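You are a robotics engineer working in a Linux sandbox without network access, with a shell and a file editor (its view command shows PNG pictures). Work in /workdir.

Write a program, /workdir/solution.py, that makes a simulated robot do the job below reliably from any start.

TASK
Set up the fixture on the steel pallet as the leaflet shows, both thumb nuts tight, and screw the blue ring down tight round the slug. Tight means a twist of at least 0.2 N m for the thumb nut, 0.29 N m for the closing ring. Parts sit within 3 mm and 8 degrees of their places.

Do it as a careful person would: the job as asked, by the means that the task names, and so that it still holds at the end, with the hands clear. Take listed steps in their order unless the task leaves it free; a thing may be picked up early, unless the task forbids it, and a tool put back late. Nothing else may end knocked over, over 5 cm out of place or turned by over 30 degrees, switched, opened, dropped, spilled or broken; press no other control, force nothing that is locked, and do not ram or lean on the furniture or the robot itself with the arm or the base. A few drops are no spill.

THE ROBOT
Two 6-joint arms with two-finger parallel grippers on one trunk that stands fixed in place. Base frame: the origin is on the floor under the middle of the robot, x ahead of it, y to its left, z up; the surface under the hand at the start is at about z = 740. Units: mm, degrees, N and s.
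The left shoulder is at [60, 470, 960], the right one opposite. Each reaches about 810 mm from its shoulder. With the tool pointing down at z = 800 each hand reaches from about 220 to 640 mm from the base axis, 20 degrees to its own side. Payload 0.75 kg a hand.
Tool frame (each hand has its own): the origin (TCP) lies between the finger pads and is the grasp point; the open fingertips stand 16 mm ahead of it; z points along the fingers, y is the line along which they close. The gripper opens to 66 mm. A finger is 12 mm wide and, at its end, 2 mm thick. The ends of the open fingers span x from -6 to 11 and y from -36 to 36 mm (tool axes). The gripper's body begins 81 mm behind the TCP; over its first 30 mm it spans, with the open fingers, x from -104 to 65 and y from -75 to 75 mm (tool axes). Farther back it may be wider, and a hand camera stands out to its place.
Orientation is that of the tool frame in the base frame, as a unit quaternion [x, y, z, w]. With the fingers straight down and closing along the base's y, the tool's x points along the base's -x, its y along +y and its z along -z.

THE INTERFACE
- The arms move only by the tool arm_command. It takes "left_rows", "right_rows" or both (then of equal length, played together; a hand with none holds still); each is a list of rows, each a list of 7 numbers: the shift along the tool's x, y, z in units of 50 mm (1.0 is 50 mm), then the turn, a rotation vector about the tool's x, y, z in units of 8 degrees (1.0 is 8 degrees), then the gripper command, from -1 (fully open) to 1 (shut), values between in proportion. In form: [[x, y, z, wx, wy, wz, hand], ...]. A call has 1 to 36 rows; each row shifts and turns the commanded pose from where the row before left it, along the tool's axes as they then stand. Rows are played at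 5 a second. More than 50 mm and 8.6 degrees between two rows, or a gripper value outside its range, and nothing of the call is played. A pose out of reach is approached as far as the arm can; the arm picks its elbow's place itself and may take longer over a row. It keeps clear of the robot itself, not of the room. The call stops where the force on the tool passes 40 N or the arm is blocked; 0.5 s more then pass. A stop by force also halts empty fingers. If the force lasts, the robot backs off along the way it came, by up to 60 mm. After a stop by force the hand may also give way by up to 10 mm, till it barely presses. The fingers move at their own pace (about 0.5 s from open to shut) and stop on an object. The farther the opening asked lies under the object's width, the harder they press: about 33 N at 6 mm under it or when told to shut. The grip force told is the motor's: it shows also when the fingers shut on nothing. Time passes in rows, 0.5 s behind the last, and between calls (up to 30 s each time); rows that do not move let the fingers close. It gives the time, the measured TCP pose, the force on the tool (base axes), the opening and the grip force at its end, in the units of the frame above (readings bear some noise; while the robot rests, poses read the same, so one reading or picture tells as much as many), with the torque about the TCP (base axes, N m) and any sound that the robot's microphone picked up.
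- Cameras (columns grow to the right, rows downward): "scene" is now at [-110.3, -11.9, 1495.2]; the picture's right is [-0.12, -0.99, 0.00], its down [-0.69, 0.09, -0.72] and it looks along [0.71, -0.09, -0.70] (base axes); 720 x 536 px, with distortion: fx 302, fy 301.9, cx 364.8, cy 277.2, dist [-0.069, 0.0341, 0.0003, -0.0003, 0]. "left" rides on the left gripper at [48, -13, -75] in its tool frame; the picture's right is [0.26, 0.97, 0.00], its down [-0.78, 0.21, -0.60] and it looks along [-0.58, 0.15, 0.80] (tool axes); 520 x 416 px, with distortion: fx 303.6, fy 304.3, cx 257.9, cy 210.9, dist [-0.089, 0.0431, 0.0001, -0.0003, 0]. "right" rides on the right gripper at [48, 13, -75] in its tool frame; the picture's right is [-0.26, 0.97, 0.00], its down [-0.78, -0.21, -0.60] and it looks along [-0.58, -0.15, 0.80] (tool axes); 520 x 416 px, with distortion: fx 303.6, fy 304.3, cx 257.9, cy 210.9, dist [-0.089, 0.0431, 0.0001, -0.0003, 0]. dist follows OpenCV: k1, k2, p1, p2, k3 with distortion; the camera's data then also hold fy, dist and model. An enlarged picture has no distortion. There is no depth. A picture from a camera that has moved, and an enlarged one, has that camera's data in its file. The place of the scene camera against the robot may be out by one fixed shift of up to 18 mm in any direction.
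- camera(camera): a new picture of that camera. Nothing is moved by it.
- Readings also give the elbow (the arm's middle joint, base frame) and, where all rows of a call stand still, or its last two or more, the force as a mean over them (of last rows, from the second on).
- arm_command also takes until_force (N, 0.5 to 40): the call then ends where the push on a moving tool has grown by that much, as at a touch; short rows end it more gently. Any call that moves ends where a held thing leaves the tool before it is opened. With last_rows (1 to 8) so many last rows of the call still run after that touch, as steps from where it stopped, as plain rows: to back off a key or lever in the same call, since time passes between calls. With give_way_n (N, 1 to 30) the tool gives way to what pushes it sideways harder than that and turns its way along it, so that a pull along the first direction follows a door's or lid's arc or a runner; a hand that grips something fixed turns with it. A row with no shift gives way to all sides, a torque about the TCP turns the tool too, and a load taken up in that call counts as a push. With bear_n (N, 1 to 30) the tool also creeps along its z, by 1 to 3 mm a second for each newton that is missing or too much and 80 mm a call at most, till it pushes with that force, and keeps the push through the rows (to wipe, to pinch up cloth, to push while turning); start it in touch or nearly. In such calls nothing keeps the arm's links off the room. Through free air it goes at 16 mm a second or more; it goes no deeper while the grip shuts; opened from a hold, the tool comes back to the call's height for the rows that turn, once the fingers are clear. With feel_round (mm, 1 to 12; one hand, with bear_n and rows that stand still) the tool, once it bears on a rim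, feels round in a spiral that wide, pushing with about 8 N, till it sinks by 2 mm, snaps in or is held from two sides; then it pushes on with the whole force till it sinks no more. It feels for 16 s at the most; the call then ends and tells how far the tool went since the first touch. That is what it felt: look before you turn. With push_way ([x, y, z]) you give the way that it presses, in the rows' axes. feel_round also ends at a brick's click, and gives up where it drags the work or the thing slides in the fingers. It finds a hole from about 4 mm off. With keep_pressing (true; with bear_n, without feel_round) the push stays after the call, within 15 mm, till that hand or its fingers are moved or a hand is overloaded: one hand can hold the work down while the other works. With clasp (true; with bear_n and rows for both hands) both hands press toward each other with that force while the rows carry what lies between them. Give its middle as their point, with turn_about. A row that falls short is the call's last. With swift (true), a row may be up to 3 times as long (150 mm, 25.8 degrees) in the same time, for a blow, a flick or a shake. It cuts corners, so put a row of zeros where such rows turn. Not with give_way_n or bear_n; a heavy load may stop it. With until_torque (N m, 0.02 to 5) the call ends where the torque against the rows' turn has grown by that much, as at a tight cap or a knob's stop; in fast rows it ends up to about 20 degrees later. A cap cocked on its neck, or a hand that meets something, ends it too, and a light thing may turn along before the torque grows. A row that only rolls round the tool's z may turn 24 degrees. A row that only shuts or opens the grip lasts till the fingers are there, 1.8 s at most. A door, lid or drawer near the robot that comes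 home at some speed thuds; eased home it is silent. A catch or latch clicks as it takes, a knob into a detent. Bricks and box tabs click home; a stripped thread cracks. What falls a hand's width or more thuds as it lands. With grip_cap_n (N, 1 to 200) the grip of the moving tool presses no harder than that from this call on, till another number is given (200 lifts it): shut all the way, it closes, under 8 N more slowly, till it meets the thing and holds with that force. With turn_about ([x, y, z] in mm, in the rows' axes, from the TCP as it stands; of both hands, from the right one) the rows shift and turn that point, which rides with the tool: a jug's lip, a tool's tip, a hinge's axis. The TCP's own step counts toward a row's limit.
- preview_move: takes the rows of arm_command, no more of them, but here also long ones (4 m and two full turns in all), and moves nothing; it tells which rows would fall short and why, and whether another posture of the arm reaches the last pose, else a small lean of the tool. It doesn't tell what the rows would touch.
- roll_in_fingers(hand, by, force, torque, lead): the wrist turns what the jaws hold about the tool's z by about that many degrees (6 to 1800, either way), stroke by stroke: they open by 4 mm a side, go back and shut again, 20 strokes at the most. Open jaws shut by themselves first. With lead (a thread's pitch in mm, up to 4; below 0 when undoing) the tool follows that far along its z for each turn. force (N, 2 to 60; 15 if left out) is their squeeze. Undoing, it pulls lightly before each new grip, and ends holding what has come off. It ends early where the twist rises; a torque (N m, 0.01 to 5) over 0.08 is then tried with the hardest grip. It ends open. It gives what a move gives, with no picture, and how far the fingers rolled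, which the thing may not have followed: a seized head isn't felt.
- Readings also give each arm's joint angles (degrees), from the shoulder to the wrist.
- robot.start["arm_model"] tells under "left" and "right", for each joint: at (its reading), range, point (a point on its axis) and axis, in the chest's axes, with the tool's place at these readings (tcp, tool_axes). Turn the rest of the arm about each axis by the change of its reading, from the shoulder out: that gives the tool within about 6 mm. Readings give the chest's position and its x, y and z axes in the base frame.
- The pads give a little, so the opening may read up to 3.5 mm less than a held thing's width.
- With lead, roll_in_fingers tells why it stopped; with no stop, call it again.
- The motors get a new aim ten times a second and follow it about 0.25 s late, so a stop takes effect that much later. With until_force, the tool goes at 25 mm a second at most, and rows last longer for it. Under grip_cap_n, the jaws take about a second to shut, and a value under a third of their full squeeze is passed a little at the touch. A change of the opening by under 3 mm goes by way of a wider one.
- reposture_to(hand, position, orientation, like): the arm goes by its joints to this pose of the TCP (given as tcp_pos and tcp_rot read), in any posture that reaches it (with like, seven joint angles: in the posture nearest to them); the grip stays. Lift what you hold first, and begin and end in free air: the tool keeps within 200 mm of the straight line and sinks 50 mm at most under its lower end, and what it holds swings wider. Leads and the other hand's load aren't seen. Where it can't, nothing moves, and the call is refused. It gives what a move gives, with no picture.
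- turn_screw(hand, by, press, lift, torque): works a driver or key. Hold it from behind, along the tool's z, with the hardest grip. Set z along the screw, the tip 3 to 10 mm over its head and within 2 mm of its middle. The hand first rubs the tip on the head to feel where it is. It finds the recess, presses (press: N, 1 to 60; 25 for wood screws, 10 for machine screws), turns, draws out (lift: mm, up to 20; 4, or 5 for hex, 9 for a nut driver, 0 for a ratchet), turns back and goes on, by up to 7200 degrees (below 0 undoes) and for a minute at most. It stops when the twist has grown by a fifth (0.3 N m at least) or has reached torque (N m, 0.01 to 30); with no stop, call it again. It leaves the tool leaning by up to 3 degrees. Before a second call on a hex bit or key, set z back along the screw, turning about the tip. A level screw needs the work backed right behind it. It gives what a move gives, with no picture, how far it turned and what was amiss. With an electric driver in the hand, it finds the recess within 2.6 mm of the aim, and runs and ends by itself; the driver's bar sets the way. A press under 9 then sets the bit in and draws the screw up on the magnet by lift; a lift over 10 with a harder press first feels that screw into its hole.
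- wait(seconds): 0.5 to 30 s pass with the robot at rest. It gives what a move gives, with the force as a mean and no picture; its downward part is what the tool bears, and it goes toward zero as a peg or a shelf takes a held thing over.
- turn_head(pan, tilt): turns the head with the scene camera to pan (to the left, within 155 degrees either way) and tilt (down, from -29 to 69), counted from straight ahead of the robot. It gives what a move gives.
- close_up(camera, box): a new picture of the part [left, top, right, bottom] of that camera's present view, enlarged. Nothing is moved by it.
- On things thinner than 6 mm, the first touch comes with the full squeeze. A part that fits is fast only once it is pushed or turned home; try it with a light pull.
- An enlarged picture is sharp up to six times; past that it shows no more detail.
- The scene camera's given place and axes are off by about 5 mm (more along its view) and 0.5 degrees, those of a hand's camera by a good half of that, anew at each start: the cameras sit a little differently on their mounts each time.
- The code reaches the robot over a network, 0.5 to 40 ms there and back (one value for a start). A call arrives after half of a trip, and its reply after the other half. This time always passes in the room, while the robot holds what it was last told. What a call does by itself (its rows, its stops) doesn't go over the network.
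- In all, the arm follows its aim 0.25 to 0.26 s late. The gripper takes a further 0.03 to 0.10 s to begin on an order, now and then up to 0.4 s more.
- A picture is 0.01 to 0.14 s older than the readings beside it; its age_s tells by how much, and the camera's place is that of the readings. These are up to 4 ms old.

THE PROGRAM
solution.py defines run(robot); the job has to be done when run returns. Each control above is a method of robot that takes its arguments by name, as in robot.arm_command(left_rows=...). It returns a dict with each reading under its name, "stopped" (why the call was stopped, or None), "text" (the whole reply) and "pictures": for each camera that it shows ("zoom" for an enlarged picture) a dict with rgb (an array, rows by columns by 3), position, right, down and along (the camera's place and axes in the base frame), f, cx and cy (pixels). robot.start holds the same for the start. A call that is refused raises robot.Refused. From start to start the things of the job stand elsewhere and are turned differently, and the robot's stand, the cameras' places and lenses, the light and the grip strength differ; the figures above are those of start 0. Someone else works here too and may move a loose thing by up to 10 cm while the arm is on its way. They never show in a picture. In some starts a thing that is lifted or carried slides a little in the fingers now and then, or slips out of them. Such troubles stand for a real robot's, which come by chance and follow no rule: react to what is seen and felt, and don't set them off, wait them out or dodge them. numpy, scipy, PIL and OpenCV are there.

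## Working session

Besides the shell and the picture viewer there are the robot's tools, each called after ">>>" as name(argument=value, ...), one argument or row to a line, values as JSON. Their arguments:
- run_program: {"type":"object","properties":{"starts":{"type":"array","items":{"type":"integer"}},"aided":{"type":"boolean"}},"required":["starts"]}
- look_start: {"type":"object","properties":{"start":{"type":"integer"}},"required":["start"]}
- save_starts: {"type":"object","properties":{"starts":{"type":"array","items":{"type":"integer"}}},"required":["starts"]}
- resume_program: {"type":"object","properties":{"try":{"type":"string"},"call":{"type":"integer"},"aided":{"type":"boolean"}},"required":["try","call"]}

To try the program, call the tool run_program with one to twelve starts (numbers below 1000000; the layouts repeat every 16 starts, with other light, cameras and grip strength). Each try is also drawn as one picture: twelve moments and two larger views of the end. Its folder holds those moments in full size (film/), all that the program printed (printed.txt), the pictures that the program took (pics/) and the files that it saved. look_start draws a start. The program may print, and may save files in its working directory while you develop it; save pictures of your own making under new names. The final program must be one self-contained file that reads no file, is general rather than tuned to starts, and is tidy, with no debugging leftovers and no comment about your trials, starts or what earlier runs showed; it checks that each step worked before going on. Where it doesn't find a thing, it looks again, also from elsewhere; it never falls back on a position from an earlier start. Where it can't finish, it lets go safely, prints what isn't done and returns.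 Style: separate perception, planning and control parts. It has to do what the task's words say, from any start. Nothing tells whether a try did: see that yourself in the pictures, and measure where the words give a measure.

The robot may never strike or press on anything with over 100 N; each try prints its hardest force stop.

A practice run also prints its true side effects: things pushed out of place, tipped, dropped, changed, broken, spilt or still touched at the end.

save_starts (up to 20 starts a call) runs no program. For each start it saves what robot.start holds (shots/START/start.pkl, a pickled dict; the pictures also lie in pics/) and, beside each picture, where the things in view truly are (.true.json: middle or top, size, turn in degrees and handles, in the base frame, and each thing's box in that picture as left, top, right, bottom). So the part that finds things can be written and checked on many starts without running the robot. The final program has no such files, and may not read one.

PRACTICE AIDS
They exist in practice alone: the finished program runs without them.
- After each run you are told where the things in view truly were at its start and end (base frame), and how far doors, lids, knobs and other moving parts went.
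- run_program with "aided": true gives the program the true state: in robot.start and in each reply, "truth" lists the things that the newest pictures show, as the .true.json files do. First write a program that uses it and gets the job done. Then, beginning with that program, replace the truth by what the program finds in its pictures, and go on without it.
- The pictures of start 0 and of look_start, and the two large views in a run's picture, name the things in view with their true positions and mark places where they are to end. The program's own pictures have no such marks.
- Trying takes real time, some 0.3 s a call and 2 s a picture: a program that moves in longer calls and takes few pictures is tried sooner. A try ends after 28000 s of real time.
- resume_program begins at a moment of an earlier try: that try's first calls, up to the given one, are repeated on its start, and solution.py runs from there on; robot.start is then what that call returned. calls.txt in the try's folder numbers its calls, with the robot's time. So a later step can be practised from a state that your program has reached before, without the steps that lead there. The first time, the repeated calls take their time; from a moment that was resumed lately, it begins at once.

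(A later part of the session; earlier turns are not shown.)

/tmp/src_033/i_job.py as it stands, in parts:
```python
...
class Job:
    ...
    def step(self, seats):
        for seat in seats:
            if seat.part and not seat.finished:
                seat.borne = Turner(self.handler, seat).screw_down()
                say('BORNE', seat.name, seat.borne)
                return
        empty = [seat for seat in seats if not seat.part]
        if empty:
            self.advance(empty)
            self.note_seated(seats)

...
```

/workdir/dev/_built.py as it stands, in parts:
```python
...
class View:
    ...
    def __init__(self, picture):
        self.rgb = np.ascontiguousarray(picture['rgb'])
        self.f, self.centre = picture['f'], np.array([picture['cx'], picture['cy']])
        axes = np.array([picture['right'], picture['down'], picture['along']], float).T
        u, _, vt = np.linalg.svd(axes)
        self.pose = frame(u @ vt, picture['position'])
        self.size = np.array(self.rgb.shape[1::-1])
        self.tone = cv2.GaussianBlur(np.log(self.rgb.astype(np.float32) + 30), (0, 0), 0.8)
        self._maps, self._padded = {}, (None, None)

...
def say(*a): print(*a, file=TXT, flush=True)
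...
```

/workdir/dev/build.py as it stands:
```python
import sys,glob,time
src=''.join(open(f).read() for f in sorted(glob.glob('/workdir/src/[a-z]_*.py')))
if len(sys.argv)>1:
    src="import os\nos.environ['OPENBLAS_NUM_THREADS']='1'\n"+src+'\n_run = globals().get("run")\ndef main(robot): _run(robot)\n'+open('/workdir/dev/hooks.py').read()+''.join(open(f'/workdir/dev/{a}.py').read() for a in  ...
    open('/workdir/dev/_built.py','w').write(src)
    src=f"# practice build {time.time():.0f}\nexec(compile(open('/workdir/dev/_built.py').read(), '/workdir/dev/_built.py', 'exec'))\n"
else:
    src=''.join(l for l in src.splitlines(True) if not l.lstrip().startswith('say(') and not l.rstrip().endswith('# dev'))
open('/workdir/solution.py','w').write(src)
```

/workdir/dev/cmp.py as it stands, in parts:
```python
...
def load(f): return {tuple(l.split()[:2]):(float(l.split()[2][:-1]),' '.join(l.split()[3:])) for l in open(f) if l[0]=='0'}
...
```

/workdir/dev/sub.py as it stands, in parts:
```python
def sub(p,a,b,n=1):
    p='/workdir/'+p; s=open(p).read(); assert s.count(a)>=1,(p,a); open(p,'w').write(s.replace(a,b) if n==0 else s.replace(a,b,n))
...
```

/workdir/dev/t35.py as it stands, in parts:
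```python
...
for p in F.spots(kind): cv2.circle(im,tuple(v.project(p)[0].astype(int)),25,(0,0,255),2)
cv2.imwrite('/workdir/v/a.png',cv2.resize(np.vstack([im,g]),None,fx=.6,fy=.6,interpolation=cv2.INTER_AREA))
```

```bash
cd /workdir; cat > dev/verify.py <<'EOF'
"verify.py RUNPREFIX x,y per start..: last hand picture of the fixture before the ring is on, and the last scene view"
import sys,glob,json,cv2,numpy as np
LAY={0:None}
def crop(f,P,half,size=300):
    c=json.load(open(f)); R=np.array([c['right'],c['down'],c['along']]); p=R@(P-np.array(c['position']))
    if p[2]<40: return None
    im=cv2.imread(f[:-4]+'png'); u=np.array([c['cx'],c['cy']])+c['f']*p[:2]/p[2]; h=c['f']*half/p[2]
    if not(0.15*im.shape[1]<u[0]<0.85*im.shape[1] and 0.15*im.shape[0]<u[1]<0.85*im.shape[0]): return None
    s=size/(2*h); M=np.array([[s,0,size/2-s*u[0]],[0,s,size/2-s*u[1]]])
    return cv2.warpAffine(im,M,(size,size),flags=cv2.INTER_AREA),p[2]
rows=[]
for a in sys.argv[2:]:
    s,x,y=map(int,a.split(',')); d=f'/workdir/runs/{sys.argv[1]}_start{s}'
    fs=sorted(glob.glob(d+'/pics/*.json'),key=lambda f:int(f.split('/')[-1].split('_')[0]))[::-1]
    last=pre=None
    for f in fs:
        r=crop(f,np.array([x,y,828.]),48)
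        if r is None: continue
        im,dist=r
        if dist>400:
            if last is None:
                r2=crop(f,np.array([x,y,815.]),95); last=r2[0]
            continue
        b=im.astype(int); blue=((b[...,0]-b[...,2]>45)).mean()
        if blue<0.004: pre=im; break
    t=np.vstack([pre,last if last is not None else 0*pre]); cv2.putText(t,str(s),(5,22),0,.8,(0,255,255),2); rows.append(t)
while len(rows)%4: rows.append(0*rows[0])
cv2.imwrite('/workdir/v/a.png',np.vstack([np.hstack(rows[i:i+4]) for i in range(0,len(rows),4)]))
EOF
python3 dev/verify.py 033 113,450,0 103,400,-50 105,450,0 106,450,0 107,400,150 108,400,-50 110,400,50 111,450,0
```

```text
(no output)
```

View /workdir/v/a.png

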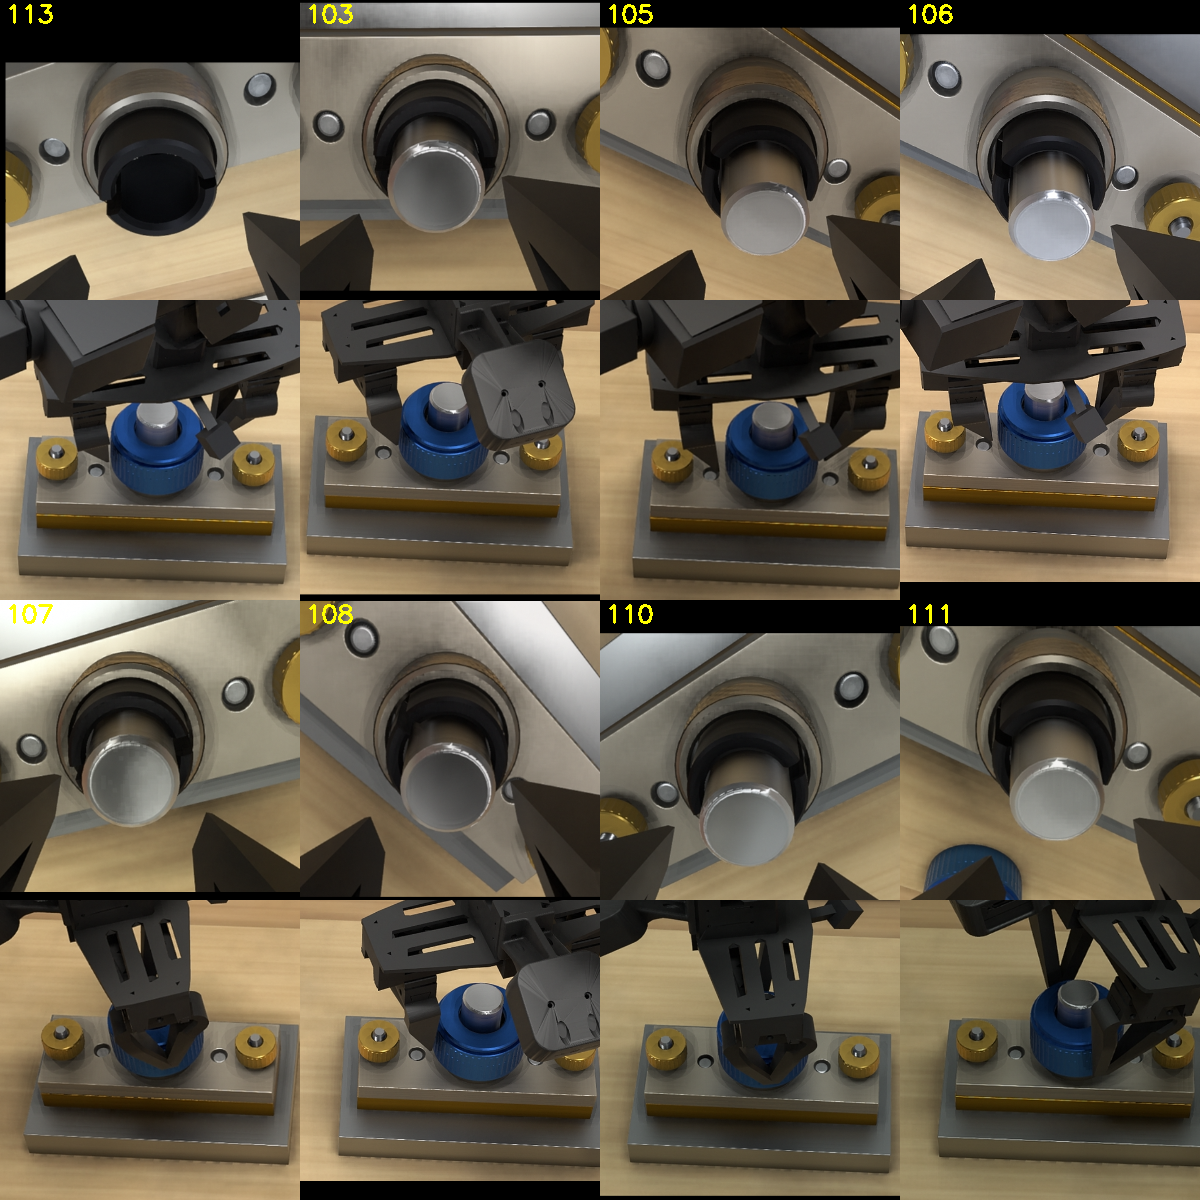

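```bash
cd /workdir; cat dev/hooks.py; cat dev/sum.py; grep -h BORNE runs/029_*/log.txt | awk '{print $(NF-1), substr($NF,1,5)}' | sort | tr '\n' ';'
```

```text
# ---------------- dev hooks
import pickle, time, os, sys
np.set_printoptions(precision=2, suppress=True, linewidth=200)
TXT = open('log.txt', 'w'); REC = []; NCALL = [0]; T0 = time.time()
def say(*a): print(*a, file=TXT, flush=True)
def dtw(t): return np.r_[t[:3], np.degrees(t[3:])]
TN = {'steel pallet':'pallet','dowel pin':'pin','riser plate':'riser','chuck body':'chuck','soft jaw':'jaw','slim aluminium slug':'slug','thumb nut':'nut','closing ring':'ring'}
TRUTH = []; OFF = [None]
def terr(b, since, w):
    ts = [t for n, t in TRUTH if n >= since and TN[t['name']] == b.kind]
    if OFF[0] is None:
        ps = [t for n, t in TRUTH if TN[t['name']] == 'pallet']
        if ps: OFF[0] = np.array(ps[-1]['centre']) - w.pallet.middle
    if not ts or OFF[0] is None: return ''
    t = min(ts, key=lambda t: norm(t['centre'] - b.middle - OFF[0])); e = b.middle + OFF[0] - t['centre']; a = angle_between(b.axis, Z)
    da = min(abs(a - t['tilt']), abs(180 - a - t['tilt']))
    return f"!{e.round(0).astype(int)}t{a:.0f}/{t['tilt']}" if norm(e) > 2.5 or da > 3 else ''
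TIME_CAP = 1600
class Spy:
    def __init__(s, r): s.r = r; s.start = r.start; s.Refused = r.Refused; s.t = s.t0 = r.start.get('t', 0)
    def __getattr__(s, n):
        def f(**kw):
            if s.t - s.t0 > TIME_CAP: raise RuntimeError('dev time cap')
            r = getattr(s.r, n)(**kw); NCALL[0] += 1; s.t = r.get('t', s.t)
            for t in r.get('truth') or []:
                if t['name'] in TN: TRUTH.append((NCALL[0], t))
            if n not in ('close_up',):
                REC.append((n, kw, {k: v for k, v in r.items() if k not in ('pictures', 'truth')}))
                if r.get('stopped') or n not in ('arm_command', 'turn_head') or 'ound' in r['text'] or 'heard' in r['text']:
                    say('   CALL', NCALL[0], n, {k: v for k, v in kw.items() if 'rows' not in k}, '|', ' / '.join(l for l in r['text'].split('\n') if not l.startswith(('left_', 'right_', 'chest', 'head', 'truth')))[:500])
            return r
        return f
def _draw(view, bodies, others, k=1):
    im = np.ascontiguousarray(cv2.resize(view.rgb[..., ::-1], None, fx=k, fy=k))
    for b in bodies:
        t = Trace(view, b, others)
        if len(t):
            t.match(0.3, 1.2)
            for p, s in zip(t.pixels, t.strength):
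                cv2.circle(im, tuple(int(x) for x in ((p + .5) * k - .5) * 16), 14, (0, 255, 0) if s > 0.25 else (0, 0, 255), -1, cv2.LINE_AA, 4)
    return im
class _P(pickle.Pickler):
    light = False
    def persistent_id(s, o):
        if isinstance(o, type) and globals().get(o.__name__) is o and o.__name__ not in ('Rotation',): return ('class', o.__name__)
        if isinstance(o, Shape):
            for k, v in SHAPES.items():
                if v is o: return ('shape', k)
        if isinstance(o, View): o._maps = {}; o._padded = (None, None)
        if s.light and isinstance(o, Link): return ('link', json.dumps({k: v for k, v in o.reading.items() if 'width' in k}))
def dumps(o, light):
    import io
    f = io.BytesIO(); p = _P(f); p.light = light; p.dump(o); return f.getvalue()
import json
_look = World.look; NLOOK = [0]; LOOKS = []
def look(self, arm, focus, *a, **kw):
    since = NCALL[0] + 1; t = time.process_time(); before = arm.pose; hold = arm.hold; snap = dumps((self.bodies, arm, self.scene_pose), True)
    s = _look(self, arm, focus, *a, **kw); NLOOK[0] += 1; t = time.process_time() - t
    say(f'   look{NLOOK[0]} c{NCALL[0]} t{self.link.robot.t:.0f}', arm.side[0], 'd', dtw(twist_to(before, arm.pose)).round(1), f'q{s.quality(s.things):.2f}',
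        ' '.join(f'{b.kind}{s.share(b):.2f}{terr(b, since, self)}' for b in s.things + [arm.load] * bool(arm.load) if norm(b.middle - focus) < 45 or b is arm.load),
        *(('hold', dtw(twist_to(hold, arm.hold)).round(1)) if arm.load else ()), f'{t:.1f}s')
    ims = [_draw(v, s.things + s.gripper[:2] + [arm.load] * bool(arm.load), s.others) for v in s.views + s.overhead]
    cv2.imwrite(f'look{NLOOK[0]:03d}.jpg', np.hstack([cv2.resize(i, (int(i.shape[1] * 417 / i.shape[0]), 417), interpolation=cv2.INTER_AREA) for i in ims]), [cv2.IMWRITE_JPEG_QUALITY, 88])
    pickle.dump(dict(call=NCALL[0], snap=snap, focus=focus, n=len(s.views), pose=arm.pose, kw={k: (self.bodies.index(v) if isinstance(v, Body) else v) for k, v in kw.items()},
                     views=[(cv2.imencode('.jpg', v.rgb, [cv2.IMWRITE_JPEG_QUALITY, 97])[1], v.f, v.centre) for v in s.views + s.overhead]), open(f'look{NLOOK[0]:03d}.pkl', 'wb'))
    return s
World.look = look
_survey = World.survey; NSURV = [0]
def survey(self, view, seats=()):
    t = time.process_time(); since = NCALL[0] - 12; _survey(self, view, seats); NSURV[0] += 1
    say(f'SURVEY{NSURV[0]} c{NCALL[0]} {time.process_time() - t:.0f}s', ' '.join(f'{b.kind}{b.seen:.2f}{terr(b, since, self)}' for b in self.bodies if b.loose or b.kind in ('holder', 'pallet')), 'missing', self.missing())
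    cv2.imwrite(f'survey{NSURV[0]}.jpg', _draw(view, self.bodies, self.bodies)); cv2.imwrite(f'survey{NSURV[0]}_raw.jpg', view.rgb[..., ::-1], [cv2.IMWRITE_JPEG_QUALITY, 97])
    pickle.dump((view.f, view.centre, view.pose, [(b.kind, b.pose, b.loose) for b in self.bodies], [t for n, t in TRUTH if n >= since]), open(f'survey{NSURV[0]}.pkl', 'wb'))
World.survey = survey
_complete = Job.complete
def complete(self, seats):
    checkpoint(seats[0].kind, self); _complete(self, seats)
if os.environ.get('X') is None: Job.STEPS_PER_GROUP = 10
Job.complete = complete
_follow = Arm.follow; MOVES = []
def follow(self, path, *a, **kw):
    q0 = self.q
    r = _follow(self, path, *a, **kw)
    MOVES.append((self.side, q0, np.array(path), self.q, kw))
    if VERBOSE: say(f'      go c{NCALL[0]} n{len(path)}', 'dq', path[-1] - q0, 'err', self.q - path[-1], 'mm', twist_to(self.chain.forward(path[-1]), self.chain.forward(self.q))[:3], 'F', self.link.reading[self.side + '_contact_force'])
    return r
Arm.follow = follow
VERBOSE = False
def checkpoint(name, obj):
    link = obj.link; robot = link.robot; link.robot = None
    open(f'ck_{name}_{NCALL[0]}.pkl', 'wb').write(dumps((obj, {k: v for k, v in robot.start.items() if k != 'truth'}, NCALL[0]), False))
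    link.robot = robot; say('CHECKPOINT', name, NCALL[0])
def restore(path, robot):
    class U(pickle.Unpickler):
        def persistent_load(s, p): return globals()[p[1]] if p[0] == 'class' else SHAPES[p[1]]
    obj, start, NCALL[0] = U(open(path, 'rb')).load()
    obj.link.robot = robot; robot.start = start
    return obj
def run(robot):
    import traceback
    try: main(Spy(robot))
    except Exception: say(traceback.format_exc()); print(traceback.format_exc()[-600:])
    finally:
        pickle.dump(dict(rec=REC, truth=TRUTH, moves=MOVES), open('log.pkl', 'wb')); print('real', round(time.time() - T0), 'cpu', round(time.process_time()))
import sys,glob,re,pickle
for d in sorted(sum((glob.glob(f'/workdir/runs/{a}*/') for a in sys.argv[1:]),[])):
    L=open(d+'log.txt').read().split('\n'); print('==',d.split('/')[-2])
    out=[]
    for l in L:
        if l.startswith('PLAN'): w=l.split(); out.append(f'{w[1]}{"" if "seat True" in l else ">"}')
        elif l.startswith('SETBACK'): out.append('['+l[8:]+']')
        elif l.startswith(('DROP','FAILED')): out.append(l.split()[0])
        elif l.startswith('BORNE'): out.append('T%.2f'%float(l.split()[-1]))
        elif l.startswith('SCREW'): out.append('('+' '.join(l.split()[-3:])+')')
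        elif l.startswith('   enter'): out[-1]+='.'
        elif 'Traceback' in l or 'Error' in l: out.append(l)
        elif l.startswith('   CALL') and ('thud' in l or 'crack' in l): out.append('THUD' if 'thud' in l else 'CRACK')
    print(' '.join(out))
    try:
        T=pickle.load(open(d+'log.pkl','rb'))['truth']; last={}
        for n,t in T:
            if abs(t['centre'][2]-825)<3 and 'jaw' in t['name'] or 'nut' in t['name'] and t['centre'][2]>800 or 'ring' in t['name']: last[(t['name'][:9],round(t['centre'][0]/8),round(t['centre'][1]/8))]=(n,t)
        print('   tilts',[(k[0],t['tilt'],t['centre'][2]) for k,(n,t) in last.items() if t['centre'][2]>800 and n>len(T)*0 and t['centre'][2]<834 and (t['tilt']>2)])
    except Exception as e: print(e)
nut 0.265;nut 0.27;nut 0.275;nut 0.285;nut 0.295;nut 0.309;nut 0.31;nut 0.315;nut 0.315;nut 0.315;nut 0.325;nut 0.33;nut 0.335;nut 0.34;nut 0.360;nut 0.360;ring 0.44;ring 0.45;ring 0.455;ring 0.455;ring 0.5;ring 0.58;ring 0.6;ring 0.605;
```

```bash
cd /workdir; cat > /tmp/ed.py <<'EOF'
import sys; sys.path.insert(0,'/workdir/dev')
from sub import *
sub('src/i_job.py',"""                say('BORNE', seat.name, seat.borne)
""","""                say('BORNE', seat.name, seat.borne)
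                print(f'{seat.name.capitalize()} bears a twist of {seat.borne:.2f} N m.')
""")
EOF
python3 /tmp/ed.py; python3 dev/build.py -
```

```text
(no output)
```

>>> run_program(
  starts=[108,112,114,115,116,117,118,120,122,125,126,129],
  aided=true,
)

```text
start 108: the program did not end by itself; ended at 14 s after 18 calls; force stops 0; side effects: none; picture: runs/034_start108/film.png
truly, at the start (base frame, mm): dowel pin middle [331.0, -130.0, 778.0], turned -25.0 degrees; dowel pin middle [491.0, -65.0, 778.0], turned -136.0 degrees; riser plate middle [348.0, 244.0, 759.0], turned 18.0 degrees; chuck body middle [541.0, 44.0, 776.0], turned -179.0 degrees; soft jaw middle [400.0, -185.0, 777.0], turned -90.0 degrees; soft jaw middle [400.0, -260.0, 777.0], turned -90.0 degrees; slim aluminium slug middle [444.0, -262.0, 787.0], turned 9.0 degrees; thumb nut middle [548.0, -303.0, 766.0], turned -1.0 degrees; thumb nut middle [358.0, -273.0, 766.0], turned -159.0 degrees; closing ring middle [553.0, -99.0, 773.0], turned -121.0 degrees; steel pallet middle [400.0, -50.0, 792.0], turned -90.0 degrees; fixture kit board middle [410.0, -50.0, 759.0], turned -90.0 degrees; fixture leaflet middle [730.0, 75.0, 873.0], turned -90.0 degrees; knurled collet nut middle [490.0, 330.0, 752.0], turned 90.0 degrees; knurled collet nut middle [556.0, 330.0, 752.0], turned 90.0 degrees
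truly, at the end (base frame, mm): dowel pin middle [331.0, -130.0, 778.0], turned -25.0 degrees; dowel pin middle [491.0, -65.0, 778.0], turned -136.0 degrees; riser plate middle [348.0, 244.0, 759.0], turned 18.0 degrees; chuck body middle [541.0, 44.0, 776.0], turned -179.0 degrees; soft jaw middle [400.0, -185.0, 777.0], turned -90.0 degrees; soft jaw middle [400.0, -260.0, 777.0], turned -90.0 degrees; slim aluminium slug middle [444.0, -262.0, 787.0], turned 9.0 degrees; thumb nut middle [548.0, -303.0, 766.0], turned -1.0 degrees; thumb nut middle [358.0, -273.0, 766.0], turned -159.0 degrees; closing ring middle [553.0, -99.0, 773.0], turned -121.0 degrees; white banded end mill middle [509.0, 399.0, 781.0], turned -90.0 degrees; yellow collet middle [509.0, 451.0, 760.0], turned -90.0 degrees; yellow banded spot drill middle [557.0, 399.0, 781.0], turned -90.0 degrees; knurled collet nut middle [490.0, 330.0, 752.0], turned 90.0 degrees; blue collet middle [557.0, 451.0, 760.0], turned -90.0 degrees; red banded ball mill middle [605.0, 399.0, 781.0], turned -90.0 degrees

start 112: the program ran to its end; ended at 1004 s after 562 calls; force stops 0; side effects: none; picture: runs/034_start112/film.png
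truly, at the start (base frame, mm): dowel pin middle [330.0, -83.0, 778.0], turned 179.0 degrees; dowel pin middle [284.0, 174.0, 778.0], turned 12.0 degrees; riser plate middle [395.0, 135.0, 765.0], turned -90.0 degrees; chuck body middle [541.0, 228.0, 775.0], turned -93.0 degrees; soft jaw middle [400.0, -185.0, 777.0], turned -90.0 degrees; soft jaw middle [400.0, -260.0, 777.0], turned -90.0 degrees; slim aluminium slug middle [534.0, -77.0, 787.0], turned 17.0 degrees; thumb nut middle [533.0, -345.0, 748.0], turned 95.0 degrees; thumb nut middle [487.0, -65.0, 766.0], turned 14.0 degrees; closing ring middle [445.0, -339.0, 765.0], turned 173.0 degrees; steel pallet middle [400.0, -50.0, 792.0], turned -90.0 degrees; fixture kit board middle [410.0, -50.0, 759.0], turned -90.0 degrees; knurled collet nut middle [490.0, 330.0, 752.0], turned 90.0 degrees; knurled collet nut middle [556.0, 330.0, 752.0], turned 90.0 degrees; white banded end mill middle [509.0, 399.0, 781.0], turned -90.0 degrees; yellow banded spot drill middle [557.0, 399.0, 781.0], turned -90.0 degrees
truly, at the end (base frame, mm): dowel pin middle [400.0, -88.0, 784.0], turned -149.0 degrees; dowel pin middle [400.0, -12.0, 784.0], turned -79.0 degrees; riser plate middle [399.0, -50.0, 787.0], turned 90.0 degrees; chuck body middle [400.0, -50.0, 812.0], turned 90.0 degrees; soft jaw middle [410.0, -51.0, 825.0], turned -91.0 degrees; slim aluminium slug middle [400.0, -51.0, 835.0], turned 19.0 degrees; thumb nut middle [399.0, -112.0, 814.0], turned 26.0 degrees; thumb nut middle [400.0, 12.0, 814.0], turned 38.0 degrees; closing ring middle [400.0, -50.0, 833.0], turned -96.0 degrees; white banded end mill middle [509.0, 399.0, 781.0], turned -90.0 degrees; yellow collet middle [509.0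, 451.0, 760.0], turned -90.0 degrees; yellow banded spot drill middle [557.0, 399.0, 781.0], turned -90.0 degrees; knurled collet nut middle [490.0, 330.0, 752.0], turned 90.0 degrees; blue collet middle [557.0, 451.0, 760.0], turned -90.0 degrees; red banded ball mill middle [605.0, 399.0, 781.0], turned -90.0 degrees; red collet middle [605.0, 451.0, 760.0], turned -90.0 degrees
A thumb nut bears a twist of 0.28 N m.
A thumb nut bears a twist of 0.31 N m.
The ring bears a twist of 0.55 N m.
The fixture is set up, and both nuts and the ring are tight.
real 1999 cpu 145

start 114: the program ran to its end; ended at 1378 s after 710 calls; force stops 0; side effects: none; picture: runs/034_start114/film.png
truly, at the start (base frame, mm): dowel pin middle [347.0, -24.0, 778.0], turned 150.0 degrees; dowel pin middle [380.0, -202.0, 778.0], turned 134.0 degrees; riser plate middle [450.0, 164.0, 765.0], turned -78.0 degrees; chuck body middle [582.0, 219.0, 776.0], turned 178.0 degrees; soft jaw middle [450.0, -185.0, 777.0], turned -90.0 degrees; soft jaw middle [450.0, -260.0, 777.0], turned -90.0 degrees; slim aluminium slug middle [411.0, -353.0, 752.0], turned 0.0 degrees; thumb nut middle [333.0, -337.0, 748.0], turned -134.0 degrees; thumb nut middle [622.0, -308.0, 751.0], turned -49.0 degrees; closing ring middle [315.0, -172.0, 773.0], turned -107.0 degrees; steel pallet middle [450.0, -50.0, 792.0], turned -90.0 degrees; fixture kit board middle [460.0, -50.0, 759.0], turned -90.0 degrees
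truly, at the end (base frame, mm): dowel pin middle [450.0, -88.0, 784.0], turned 161.0 degrees; dowel pin middle [450.0, -12.0, 784.0], turned 164.0 degrees; riser plate middle [450.0, -51.0, 787.0], turned -90.0 degrees; chuck body middle [451.0, -50.0, 812.0], turned 90.0 degrees; soft jaw middle [440.0, -49.0, 825.0], turned 88.0 degrees; soft jaw middle [461.0, -50.0, 825.0], turned -90.0 degrees; slim aluminium slug middle [450.0, -50.0, 835.0], turned 152.0 degrees; thumb nut middle [449.0, -112.0, 814.0], turned 145.0 degrees; thumb nut middle [450.0, 12.0, 814.0], turned -82.0 degrees; closing ring middle [451.0, -50.0, 833.0], turned -142.0 degrees; white banded end mill middle [559.0, 399.0, 781.0], turned -90.0 degrees; yellow collet middle [559.0, 451.0, 760.0], turned -90.0 degrees; knurled collet nut middle [540.0, 330.0, 752.0], turned 90.0 degrees; yellow banded spot drill middle [607.0, 399.0, 781.0], turned -90.0 degrees; blue collet middle [607.0, 451.0, 760.0], turned -90.0 degrees; knurled collet nut middle [606.0, 330.0, 752.0], turned 90.0 degrees
Trying again, because the chuck slipped out of the fingers.
Trying again, because the chuck is not where it was.
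A thumb nut bears a twist of 0.32 N m.
A thumb nut bears a twist of 0.31 N m.
The ring bears a twist of 0.53 N m.
The fixture is set up, and both nuts and the ring are tight.
real 2506 cpu 188

start 115: the program ran to its end; ended at 1174 s after 618 calls; force stops 0; side effects: none; picture: runs/034_start115/film.png
truly, at the start (base frame, mm): dowel pin middle [308.0, 190.0, 778.0], turned 180.0 degrees; dowel pin middle [443.0, -64.0, 778.0], turned 172.0 degrees; riser plate middle [409.0, 323.0, 765.0], turned -99.0 degrees; chuck body middle [555.0, 125.0, 776.0], turned -80.0 degrees; soft jaw middle [400.0, -85.0, 777.0], turned -90.0 degrees; soft jaw middle [400.0, -160.0, 777.0], turned -90.0 degrees; slim aluminium slug middle [295.0, 109.0, 787.0], turned -136.0 degrees; thumb nut middle [536.0, -202.0, 766.0], turned 107.0 degrees; thumb nut middle [452.0, -105.0, 766.0], turned 51.0 degrees; closing ring middle [294.0, 3.0, 773.0], turned -180.0 degrees; steel pallet middle [400.0, 50.0, 792.0], turned -90.0 degrees; fixture kit board middle [410.0, 50.0, 759.0], turned -90.0 degrees; knurled collet nut middle [490.0, 430.0, 752.0], turned 90.0 degrees; knurled collet nut middle [556.0, 430.0, 752.0], turned 90.0 degrees; white banded end mill middle [509.0, 499.0, 781.0], turned -90.0 degrees; yellow banded spot drill middle [557.0, 499.0, 781.0], turned -90.0 degrees
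truly, at the end (base frame, mm): dowel pin middle [400.0, 88.0, 784.0], turned 133.0 degrees; dowel pin middle [400.0, 12.0, 784.0], turned -144.0 degrees; riser plate middle [400.0, 50.0, 787.0], turned 90.0 degrees; chuck body middle [401.0, 50.0, 812.0], turned -90.0 degrees; slim aluminium slug middle [401.0, 49.0, 835.0], turned -121.0 degrees; thumb nut middle [400.0, 112.0, 814.0], turned 129.0 degrees; thumb nut middle [400.0, -12.0, 814.0], turned 28.0 degrees; closing ring middle [401.0, 50.0, 833.0], turned 163.0 degrees; white banded end mill middle [509.0, 499.0, 781.0], turned -90.0 degrees; knurled collet nut middle [490.0, 430.0, 752.0], turned 90.0 degrees; yellow collet middle [509.0, 551.0, 760.0], turned -90.0 degrees; yellow banded spot drill middle [557.0, 499.0, 781.0], turned -90.0 degrees; knurled collet nut middle [556.0, 430.0, 752.0], turned 90.0 degrees; blue collet middle [557.0, 551.0, 760.0], turned -90.0 degrees; red banded ball mill middle [605.0, 499.0, 781.0], turned -90.0 degrees; red collet middle [605.0, 551.0, 760.0], turned -90.0 degrees
A thumb nut bears a twist of 0.34 N m.
A thumb nut bears a twist of 0.32 N m.
The ring bears a twist of 0.67 N m.
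The fixture is set up, and both nuts and the ring are tight.
real 2265 cpu 151

start 116: the program ran to its end; ended at 553 s after 180 calls; force stops 0; side effects: none; picture: runs/034_start116/film.png
truly, at the start (base frame, mm): dowel pin middle [412.0, 249.0, 778.0], turned 80.0 degrees; dowel pin middle [333.0, 281.0, 778.0], turned 109.0 degrees; riser plate middle [507.0, 227.0, 765.0], turned -84.0 degrees; chuck body middle [635.0, 161.0, 768.0], turned 94.0 degrees; soft jaw middle [450.0, -85.0, 777.0], turned -90.0 degrees; soft jaw middle [450.0, -160.0, 777.0], turned -90.0 degrees; slim aluminium slug middle [397.0, 165.0, 787.0], turned -135.0 degrees; thumb nut middle [605.0, -49.0, 766.0], turned 146.0 degrees; thumb nut middle [446.0, -240.0, 748.0], turned -163.0 degrees; closing ring middle [529.0, -202.0, 773.0], turned -160.0 degrees; steel pallet middle [450.0, 50.0, 792.0], turned -90.0 degrees; fixture kit board middle [460.0, 50.0, 759.0], turned -90.0 degrees; knurled collet nut middle [540.0, 430.0, 752.0], turned 90.0 degrees; white banded end mill middle [559.0, 499.0, 781.0], turned -90.0 degrees; knurled collet nut middle [606.0, 430.0, 752.0], turned 90.0 degrees
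truly, at the end (base frame, mm): dowel pin middle [450.0, 88.0, 784.0], turned 20.0 degrees; dowel pin middle [450.0, 12.0, 784.0], turned 50.0 degrees; riser plate middle [451.0, 50.0, 787.0], turned -90.0 degrees; chuck body middle [635.0, 161.0, 768.0], turned 94.0 degrees; soft jaw middle [450.0, -85.0, 777.0], turned -90.0 degrees; soft jaw middle [450.0, -160.0, 777.0], turned -90.0 degrees; slim aluminium slug middle [397.0, 165.0, 787.0], turned -135.0 degrees; thumb nut middle [605.0, -49.0, 766.0], turned 146.0 degrees; thumb nut middle [446.0, -240.0, 748.0], turned -163.0 degrees; closing ring middle [529.0, -202.0, 773.0], turned -160.0 degrees; white banded end mill middle [559.0, 499.0, 781.0], turned -90.0 degrees; yellow collet middle [559.0, 551.0, 760.0], turned -90.0 degrees; knurled collet nut middle [540.0, 430.0, 752.0], turned 90.0 degrees; yellow banded spot drill middle [607.0, 499.0, 781.0], turned -90.0 degrees; blue collet middle [607.0, 551.0, 760.0], turned -90.0 degrees; knurled collet nut middle [606.0, 430.0, 752.0], turned 90.0 degrees
Trying again, because the chuck is not where it was.
Trying again, because the chuck is not where it was.
Trying again, because no hand can take the chuck.
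Trying again, because no hand can take the chuck.
Trying again, because no hand can take the chuck.
Trying again, because the chuck is not where it was.
Trying again, because no hand can take the chuck.
Trying again, because no hand can take the chuck.
Trying again, because no hand can take the chuck.
Trying again, because the chuck is not where it was.
Giving up, because the chuck is not where it was.
Not done: the chuck body is not in place; a thumb nut is not in place; a thumb nut is not in place; a soft jaw is not in place; a soft jaw is not in place; the slug is not in place; the ring is not in place.
real 1201 cpu 303

start 117: the program ran to its end; ended at 1128 s after 609 calls; force stops 0; side effects: none; picture: runs/034_start117/film.png
truly, at the start (base frame, mm): dowel pin middle [362.0, 30.0, 778.0], turned -169.0 degrees; dowel pin middle [417.0, -46.0, 778.0], turned 78.0 degrees; riser plate middle [445.0, 285.0, 765.0], turned -90.0 degrees; chuck body middle [577.0, 253.0, 776.0], turned 85.0 degrees; soft jaw middle [450.0, -35.0, 777.0], turned -90.0 degrees; soft jaw middle [450.0, -110.0, 777.0], turned -90.0 degrees; slim aluminium slug middle [399.0, -142.0, 787.0], turned -51.0 degrees; thumb nut middle [299.0, -103.0, 752.0], turned 42.0 degrees; thumb nut middle [518.0, -152.0, 766.0], turned -25.0 degrees; closing ring middle [608.0, 111.0, 773.0], turned 152.0 degrees; steel pallet middle [450.0, 100.0, 792.0], turned -90.0 degrees; fixture kit board middle [460.0, 100.0, 759.0], turned -90.0 degrees
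truly, at the end (base frame, mm): dowel pin middle [450.0, 62.0, 784.0], turned 162.0 degrees; dowel pin middle [450.0, 138.0, 784.0], turned 49.0 degrees; riser plate middle [450.0, 100.0, 787.0], turned -90.0 degrees; chuck body middle [451.0, 100.0, 812.0], turned 90.0 degrees; slim aluminium slug middle [450.0, 100.0, 835.0], turned 18.0 degrees; thumb nut middle [450.0, 163.0, 814.0], turned -2.0 degrees; thumb nut middle [450.0, 39.0, 814.0], turned -14.0 degrees; closing ring middle [451.0, 100.0, 833.0], turned 106.0 degrees; white banded end mill middle [559.0, 549.0, 781.0], turned -90.0 degrees; knurled collet nut middle [540.0, 480.0, 752.0], turned 90.0 degrees; yellow collet middle [559.0, 601.0, 760.0], turned -90.0 degrees; yellow banded spot drill middle [607.0, 549.0, 781.0], turned -90.0 degrees; knurled collet nut middle [606.0, 480.0, 752.0], turned 90.0 degrees; blue collet middle [607.0, 601.0, 760.0], turned -90.0 degrees; red banded ball mill middle [655.0, 549.0, 781.0], turned -90.0 degrees; knurled collet nut middle [672.0, 480.0, 752.0], turned 90.0 degrees
A thumb nut bears a twist of 0.36 N m.
A thumb nut bears a twist of 0.33 N m.
The ring bears a twist of 0.44 N m.
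The fixture is set up, and both nuts and the ring are tight.
real 2156 cpu 173

start 118: the program ran to its end; ended at 1000 s after 532 calls; force stops 0; side effects: none; picture: runs/034_start118/film.png
truly, at the start (base frame, mm): dowel pin middle [286.0, 112.0, 778.0], turned 42.0 degrees; dowel pin middle [304.0, 58.0, 778.0], turned 28.0 degrees; riser plate middle [395.0, 135.0, 765.0], turned -90.0 degrees; chuck body middle [550.0, 54.0, 776.0], turned 78.0 degrees; soft jaw middle [400.0, -185.0, 777.0], turned -90.0 degrees; soft jaw middle [400.0, -260.0, 777.0], turned -90.0 degrees; slim aluminium slug middle [577.0, -174.0, 769.0], turned -46.0 degrees; thumb nut middle [304.0, -135.0, 766.0], turned 148.0 degrees; thumb nut middle [337.0, -307.0, 766.0], turned -104.0 degrees; closing ring middle [576.0, -75.0, 767.0], turned 103.0 degrees; steel pallet middle [400.0, -50.0, 792.0], turned -90.0 degrees; fixture kit board middle [410.0, -50.0, 759.0], turned -90.0 degrees; knurled collet nut middle [490.0, 330.0, 752.0], turned 90.0 degrees; knurled collet nut middle [556.0, 330.0, 752.0], turned 90.0 degrees; white banded end mill middle [509.0, 399.0, 781.0], turned -90.0 degrees
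truly, at the end (base frame, mm): dowel pin middle [399.0, -88.0, 784.0], turned 74.0 degrees; dowel pin middle [400.0, -12.0, 784.0], turned 56.0 degrees; riser plate middle [400.0, -50.0, 787.0], turned -90.0 degrees; chuck body middle [400.0, -51.0, 812.0], turned 90.0 degrees; soft jaw middle [389.0, -51.0, 825.0], turned 91.0 degrees; soft jaw middle [410.0, -50.0, 825.0], turned -91.0 degrees; slim aluminium slug middle [400.0, -50.0, 835.0], turned -31.0 degrees; thumb nut middle [399.0, -112.0, 814.0], turned 98.0 degrees; thumb nut middle [399.0, 12.0, 814.0], turned -112.0 degrees; closing ring middle [400.0, -51.0, 833.0], turned -170.0 degrees; white banded end mill middle [509.0, 399.0, 781.0], turned -90.0 degrees; yellow collet middle [509.0, 451.0, 760.0], turned -90.0 degrees; yellow banded spot drill middle [557.0, 399.0, 781.0], turned -90.0 degrees; knurled collet nut middle [490.0, 330.0, 752.0], turned 90.0 degrees; blue collet middle [557.0, 451.0, 760.0], turned -90.0 degrees; red banded ball mill middle [605.0, 399.0, 781.0], turned -90.0 degrees
A thumb nut bears a twist of 0.34 N m.
A thumb nut bears a twist of 0.32 N m.
The ring bears a twist of 0.65 N m.
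The fixture is set up, and both nuts and the ring are tight.
real 1953 cpu 145

start 120: the program ran to its end; ended at 1205 s after 669 calls; force stops 0; side effects: none; picture: runs/034_start120/film.png
truly, at the start (base frame, mm): dowel pin middle [365.0, -55.0, 778.0], turned -90.0 degrees; dowel pin middle [567.0, -119.0, 778.0], turned -92.0 degrees; riser plate middle [380.0, 180.0, 760.0], turned -180.0 degrees; chuck body middle [619.0, 99.0, 774.0], turned 104.0 degrees; soft jaw middle [450.0, -235.0, 777.0], turned -90.0 degrees; soft jaw middle [450.0, -310.0, 777.0], turned -90.0 degrees; slim aluminium slug middle [263.0, -270.0, 752.0], turned -90.0 degrees; thumb nut middle [434.0, 43.0, 766.0], turned 103.0 degrees; thumb nut middle [532.0, -172.0, 766.0], turned -19.0 degrees; closing ring middle [400.0, -275.0, 773.0], turned 180.0 degrees; steel pallet middle [450.0, -100.0, 792.0], turned -90.0 degrees; fixture kit board middle [460.0, -100.0, 759.0], turned -90.0 degrees; knurled collet nut middle [540.0, 280.0, 752.0], turned 90.0 degrees; knurled collet nut middle [606.0, 280.0, 752.0], turned 90.0 degrees; white banded end mill middle [559.0, 349.0, 781.0], turned -90.0 degrees
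truly, at the end (base frame, mm): dowel pin middle [449.0, -139.0, 784.0], turned -59.0 degrees; dowel pin middle [449.0, -63.0, 784.0], turned -61.0 degrees; riser plate middle [448.0, -101.0, 787.0], turned 90.0 degrees; chuck body middle [449.0, -100.0, 812.0], turned 90.0 degrees; soft jaw middle [459.0, -100.0, 825.0], turned -90.0 degrees; slim aluminium slug middle [449.0, -101.0, 835.0], turned -70.0 degrees; thumb nut middle [449.0, -39.0, 814.0], turned 78.0 degrees; thumb nut middle [449.0, -163.0, 814.0], turned -40.0 degrees; closing ring middle [449.0, -100.0, 833.0], turned 176.0 degrees; white banded end mill middle [559.0, 349.0, 781.0], turned -90.0 degrees; yellow collet middle [559.0, 401.0, 760.0], turned -90.0 degrees; yellow banded spot drill middle [607.0, 349.0, 781.0], turned -90.0 degrees; blue collet middle [607.0, 401.0, 760.0], turned -90.0 degrees; knurled collet nut middle [540.0, 280.0, 752.0], turned 90.0 degrees; red banded ball mill middle [655.0, 349.0, 781.0], turned -90.0 degrees; red collet middle [655.0, 401.0, 760.0], turned -90.0 degrees
Trying again, because the chuck is not where it was.
A thumb nut bears a twist of 0.30 N m.
A thumb nut bears a twist of 0.32 N m.
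The ring bears a twist of 0.48 N m.
The fixture is set up, and both nuts and the ring are tight.
real 2378 cpu 203

start 122: the program ran to its end; ended at 1163 s after 610 calls; force stops 0; side effects: none; picture: runs/034_start122/film.png
truly, at the start (base frame, mm): dowel pin middle [336.0, 259.0, 778.0], turned 87.0 degrees; dowel pin middle [322.0, 197.0, 778.0], turned -18.0 degrees; riser plate middle [448.0, 212.0, 765.0], turned -96.0 degrees; chuck body middle [548.0, 265.0, 776.0], turned -109.0 degrees; soft jaw middle [450.0, -135.0, 777.0], turned -90.0 degrees; soft jaw middle [450.0, -210.0, 777.0], turned -90.0 degrees; slim aluminium slug middle [314.0, 60.0, 787.0], turned -4.0 degrees; thumb nut middle [346.0, -39.0, 766.0], turned -118.0 degrees; thumb nut middle [638.0, -223.0, 748.0], turned 8.0 degrees; closing ring middle [622.0, -54.0, 768.0], turned 56.0 degrees; steel pallet middle [450.0, 0.0, 792.0], turned -90.0 degrees; fixture kit board middle [460.0, 0.0, 759.0], turned -90.0 degrees; knurled collet nut middle [540.0, 380.0, 752.0], turned 90.0 degrees; knurled collet nut middle [606.0, 380.0, 752.0], turned 90.0 degrees; white banded end mill middle [559.0, 449.0, 781.0], turned -90.0 degrees; yellow banded spot drill middle [607.0, 449.0, 781.0], turned -90.0 degrees
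truly, at the end (base frame, mm): dowel pin middle [450.0, -39.0, 784.0], turned 101.0 degrees; dowel pin middle [450.0, 37.0, 784.0], turned -63.0 degrees; riser plate middle [450.0, 0.0, 787.0], turned -90.0 degrees; chuck body middle [451.0, -1.0, 812.0], turned -90.0 degrees; soft jaw middle [460.0, -1.0, 825.0], turned -92.0 degrees; slim aluminium slug middle [451.0, -1.0, 835.0], turned -20.0 degrees; thumb nut middle [449.0, -62.0, 814.0], turned -154.0 degrees; thumb nut middle [450.0, 62.0, 814.0], turned 30.0 degrees; closing ring middle [451.0, -1.0, 833.0], turned 60.0 degrees; white banded end mill middle [559.0, 449.0, 781.0], turned -90.0 degrees; yellow collet middle [559.0, 501.0, 760.0], turned -90.0 degrees; knurled collet nut middle [540.0, 380.0, 752.0], turned 90.0 degrees; yellow banded spot drill middle [607.0, 449.0, 781.0], turned -90.0 degrees; blue collet middle [607.0, 501.0, 760.0], turned -90.0 degrees; knurled collet nut middle [606.0, 380.0, 752.0], turned 90.0 degrees; red banded ball mill middle [655.0, 449.0, 781.0], turned -90.0 degrees
A thumb nut bears a twist of 0.30 N m.
A thumb nut bears a twist of 0.32 N m.
The ring bears a twist of 0.47 N m.
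The fixture is set up, and both nuts and the ring are tight.
real 2273 cpu 158

start 125: the program ran to its end; ended at 1199 s after 619 calls; force stops 0; side effects: none; picture: runs/034_start125/film.png
truly, at the start (base frame, mm): dowel pin middle [289.0, 188.0, 778.0], turned -116.0 degrees; dowel pin middle [322.0, 50.0, 778.0], turned 175.0 degrees; riser plate middle [395.0, 235.0, 765.0], turned -90.0 degrees; chuck body middle [510.0, 288.0, 776.0], turned 51.0 degrees; soft jaw middle [400.0, -85.0, 777.0], turned -90.0 degrees; soft jaw middle [400.0, -160.0, 777.0], turned -90.0 degrees; slim aluminium slug middle [475.0, -146.0, 787.0], turned -75.0 degrees; thumb nut middle [573.0, 63.0, 751.0], turned 36.0 degrees; thumb nut middle [536.0, -39.0, 766.0], turned 35.0 degrees; closing ring middle [263.0, -225.0, 765.0], turned 102.0 degrees; steel pallet middle [400.0, 50.0, 792.0], turned -90.0 degrees; fixture kit board middle [410.0, 50.0, 759.0], turned -90.0 degrees; knurled collet nut middle [490.0, 430.0, 752.0], turned 90.0 degrees
truly, at the end (base frame, mm): dowel pin middle [400.0, 88.0, 784.0], turned -163.0 degrees; dowel pin middle [400.0, 12.0, 784.0], turned 146.0 degrees; riser plate middle [400.0, 50.0, 787.0], turned -90.0 degrees; chuck body middle [400.0, 50.0, 812.0], turned 90.0 degrees; soft jaw middle [410.0, 50.0, 825.0], turned -92.0 degrees; slim aluminium slug middle [401.0, 51.0, 835.0], turned -50.0 degrees; thumb nut middle [400.0, 113.0, 814.0], turned -165.0 degrees; thumb nut middle [399.0, -11.0, 814.0], turned 25.0 degrees; closing ring middle [400.0, 50.0, 833.0], turned -154.0 degrees; white banded end mill middle [509.0, 499.0, 781.0], turned -90.0 degrees; knurled collet nut middle [490.0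, 430.0, 752.0], turned 90.0 degrees; yellow collet middle [509.0, 551.0, 760.0], turned -90.0 degrees; yellow banded spot drill middle [557.0, 499.0, 781.0], turned -90.0 degrees; knurled collet nut middle [556.0, 430.0, 752.0], turned 90.0 degrees; blue collet middle [557.0, 551.0, 760.0], turned -90.0 degrees; red banded ball mill middle [605.0, 499.0, 781.0], turned -90.0 degrees
A thumb nut bears a twist of 0.34 N m.
A thumb nut bears a twist of 0.35 N m.
The ring bears a twist of 0.56 N m.
The fixture is set up, and both nuts and the ring are tight.
real 2309 cpu 180

start 126: the program ran to its end; ended at 1225 s after 635 calls; force stops 0; side effects: none; picture: runs/034_start126/film.png
truly, at the start (base frame, mm): dowel pin middle [470.0, 215.0, 778.0], turned -169.0 degrees; dowel pin middle [511.0, 215.0, 778.0], turned -15.0 degrees; riser plate middle [495.0, 315.0, 765.0], turned -27.0 degrees; chuck body middle [541.0, 16.0, 776.0], turned -97.0 degrees; soft jaw middle [400.0, -85.0, 777.0], turned -90.0 degrees; soft jaw middle [400.0, -160.0, 777.0], turned -90.0 degrees; slim aluminium slug middle [550.0, 171.0, 787.0], turned 94.0 degrees; thumb nut middle [417.0, -262.0, 748.0], turned -85.0 degrees; thumb nut middle [352.0, -160.0, 766.0], turned 86.0 degrees; closing ring middle [528.0, -173.0, 773.0], turned 92.0 degrees; steel pallet middle [400.0, 50.0, 792.0], turned -90.0 degrees; fixture kit board middle [410.0, 50.0, 759.0], turned -90.0 degrees; fixture leaflet middle [705.0, 132.0, 873.0], turned -88.0 degrees
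truly, at the end (base frame, mm): dowel pin middle [399.0, 88.0, 784.0], turned 128.0 degrees; dowel pin middle [399.0, 12.0, 784.0], turned -78.0 degrees; riser plate middle [399.0, 50.0, 787.0], turned -90.0 degrees; chuck body middle [399.0, 50.0, 812.0], turned -90.0 degrees; soft jaw middle [409.0, 49.0, 825.0], turned -91.0 degrees; soft jaw middle [389.0, 49.0, 825.0], turned 91.0 degrees; slim aluminium slug middle [399.0, 49.0, 835.0], turned 79.0 degrees; thumb nut middle [399.0, 113.0, 814.0], turned -38.0 degrees; thumb nut middle [398.0, -11.0, 814.0], turned 81.0 degrees; closing ring middle [399.0, 50.0, 833.0], turned 102.0 degrees; white banded end mill middle [509.0, 499.0, 781.0], turned -90.0 degrees; knurled collet nut middle [490.0, 430.0, 752.0], turned 90.0 degrees; yellow collet middle [509.0, 551.0, 760.0], turned -90.0 degrees; yellow banded spot drill middle [557.0, 499.0, 781.0], turned -90.0 degrees; knurled collet nut middle [556.0, 430.0, 752.0], turned 90.0 degrees; blue collet middle [557.0, 551.0, 760.0], turned -90.0 degrees
A thumb nut bears a twist of 0.30 N m.
A thumb nut bears a twist of 0.34 N m.
The ring bears a twist of 0.63 N m.
The fixture is set up, and both nuts and the ring are tight.
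real 2369 cpu 183

start 129: the program ran to its end; ended at 1328 s after 702 calls; force stops 0; side effects: none; picture: runs/034_start129/film.png
truly, at the start (base frame, mm): dowel pin middle [369.0, -3.0, 778.0], turned -20.0 degrees; dowel pin middle [320.0, -109.0, 778.0], turned -105.0 degrees; riser plate middle [459.0, 202.0, 765.0], turned -99.0 degrees; chuck body middle [554.0, 88.0, 776.0], turned 96.0 degrees; soft jaw middle [450.0, -135.0, 777.0], turned -90.0 degrees; soft jaw middle [450.0, -210.0, 777.0], turned -90.0 degrees; slim aluminium slug middle [276.0, 36.0, 753.0], turned -91.0 degrees; thumb nut middle [327.0, -219.0, 766.0], turned -82.0 degrees; thumb nut middle [489.0, -199.0, 766.0], turned -169.0 degrees; closing ring middle [584.0, -204.0, 773.0], turned 154.0 degrees; steel pallet middle [450.0, 0.0, 792.0], turned -90.0 degrees; fixture kit board middle [460.0, 0.0, 759.0], turned -90.0 degrees; knurled collet nut middle [540.0, 380.0, 752.0], turned 90.0 degrees; knurled collet nut middle [606.0, 380.0, 752.0], turned 90.0 degrees; fixture leaflet middle [765.0, 66.0, 873.0], turned -87.0 degrees
truly, at the end (base frame, mm): dowel pin middle [450.0, 38.0, 784.0], turned -53.0 degrees; dowel pin middle [449.0, -38.0, 784.0], turned -75.0 degrees; riser plate middle [449.0, 0.0, 787.0], turned -90.0 degrees; chuck body middle [450.0, -1.0, 812.0], turned 90.0 degrees; soft jaw middle [461.0, -1.0, 825.0], turned -91.0 degrees; slim aluminium slug middle [451.0, 0.0, 835.0], turned -73.0 degrees; thumb nut middle [450.0, 62.0, 814.0], turned 105.0 degrees; thumb nut middle [449.0, -62.0, 814.0], turned 167.0 degrees; closing ring middle [450.0, -1.0, 833.0], turned 98.0 degrees; white banded end mill middle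 [559.0, 449.0, 781.0], turned -90.0 degrees; yellow collet middle [559.0, 501.0, 760.0], turned -90.0 degrees; knurled collet nut middle [540.0, 380.0, 752.0], turned 90.0 degrees; yellow banded spot drill middle [607.0, 449.0, 781.0], turned -90.0 degrees; blue collet middle [607.0, 501.0, 760.0], turned -90.0 degrees; knurled collet nut middle [606.0, 380.0, 752.0], turned 90.0 degrees; red banded ball mill middle [655.0, 449.0, 781.0], turned -90.0 degrees
Trying again, because the nut is not where it was.
A thumb nut bears a twist of 0.33 N m.
A thumb nut bears a twist of 0.33 N m.
Trying again, because the slug is not where it was.
The ring bears a twist of 0.51 N m.
The fixture is set up, and both nuts and the ring are tight.
real 2649 cpu 179
```

```bash
cd /workdir; ls -la runs/034_start108 | head -30; cat runs/034_start108/printed.txt | tail -20; cat runs/034_start108/log.txt; tail -3 runs/034_start108/calls.txt; dmesg 2>/dev/null | tail -5; free -m; cat /sys/fs/cgroup/memory.events /sys/fs/cgroup/memory.max /sys/fs/cgroup/memory.peak 2>/dev/null
```

```text
total 848
drwxr-xr-x   4 agent agent   4096 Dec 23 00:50 .
drwxr-xr-x 116 agent agent   4096 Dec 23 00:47 ..
-rw-r--r--   1 agent agent    343 Jan  1  1970 calls.txt
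drwxr-xr-x   2 agent agent   4096 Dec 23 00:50 film
-rw-r--r--   1 agent agent 840803 Jan  1  1970 film.png
-rw-r--r--   1 agent agent      0 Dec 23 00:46 log.txt
drwxr-xr-x   2 agent agent   4096 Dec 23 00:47 pics
-rw-r--r--   1 agent agent      0 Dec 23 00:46 printed.txt
-rw-r--r--   1 agent agent    115 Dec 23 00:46 solution.py
16 14.3 s close_up
17 14.3 s close_up
18 14.3 s close_up
               total        used        free      shared  buff/cache   available
Mem:            3984         387        3074          13         780        3597
Swap:              0           0           0
```

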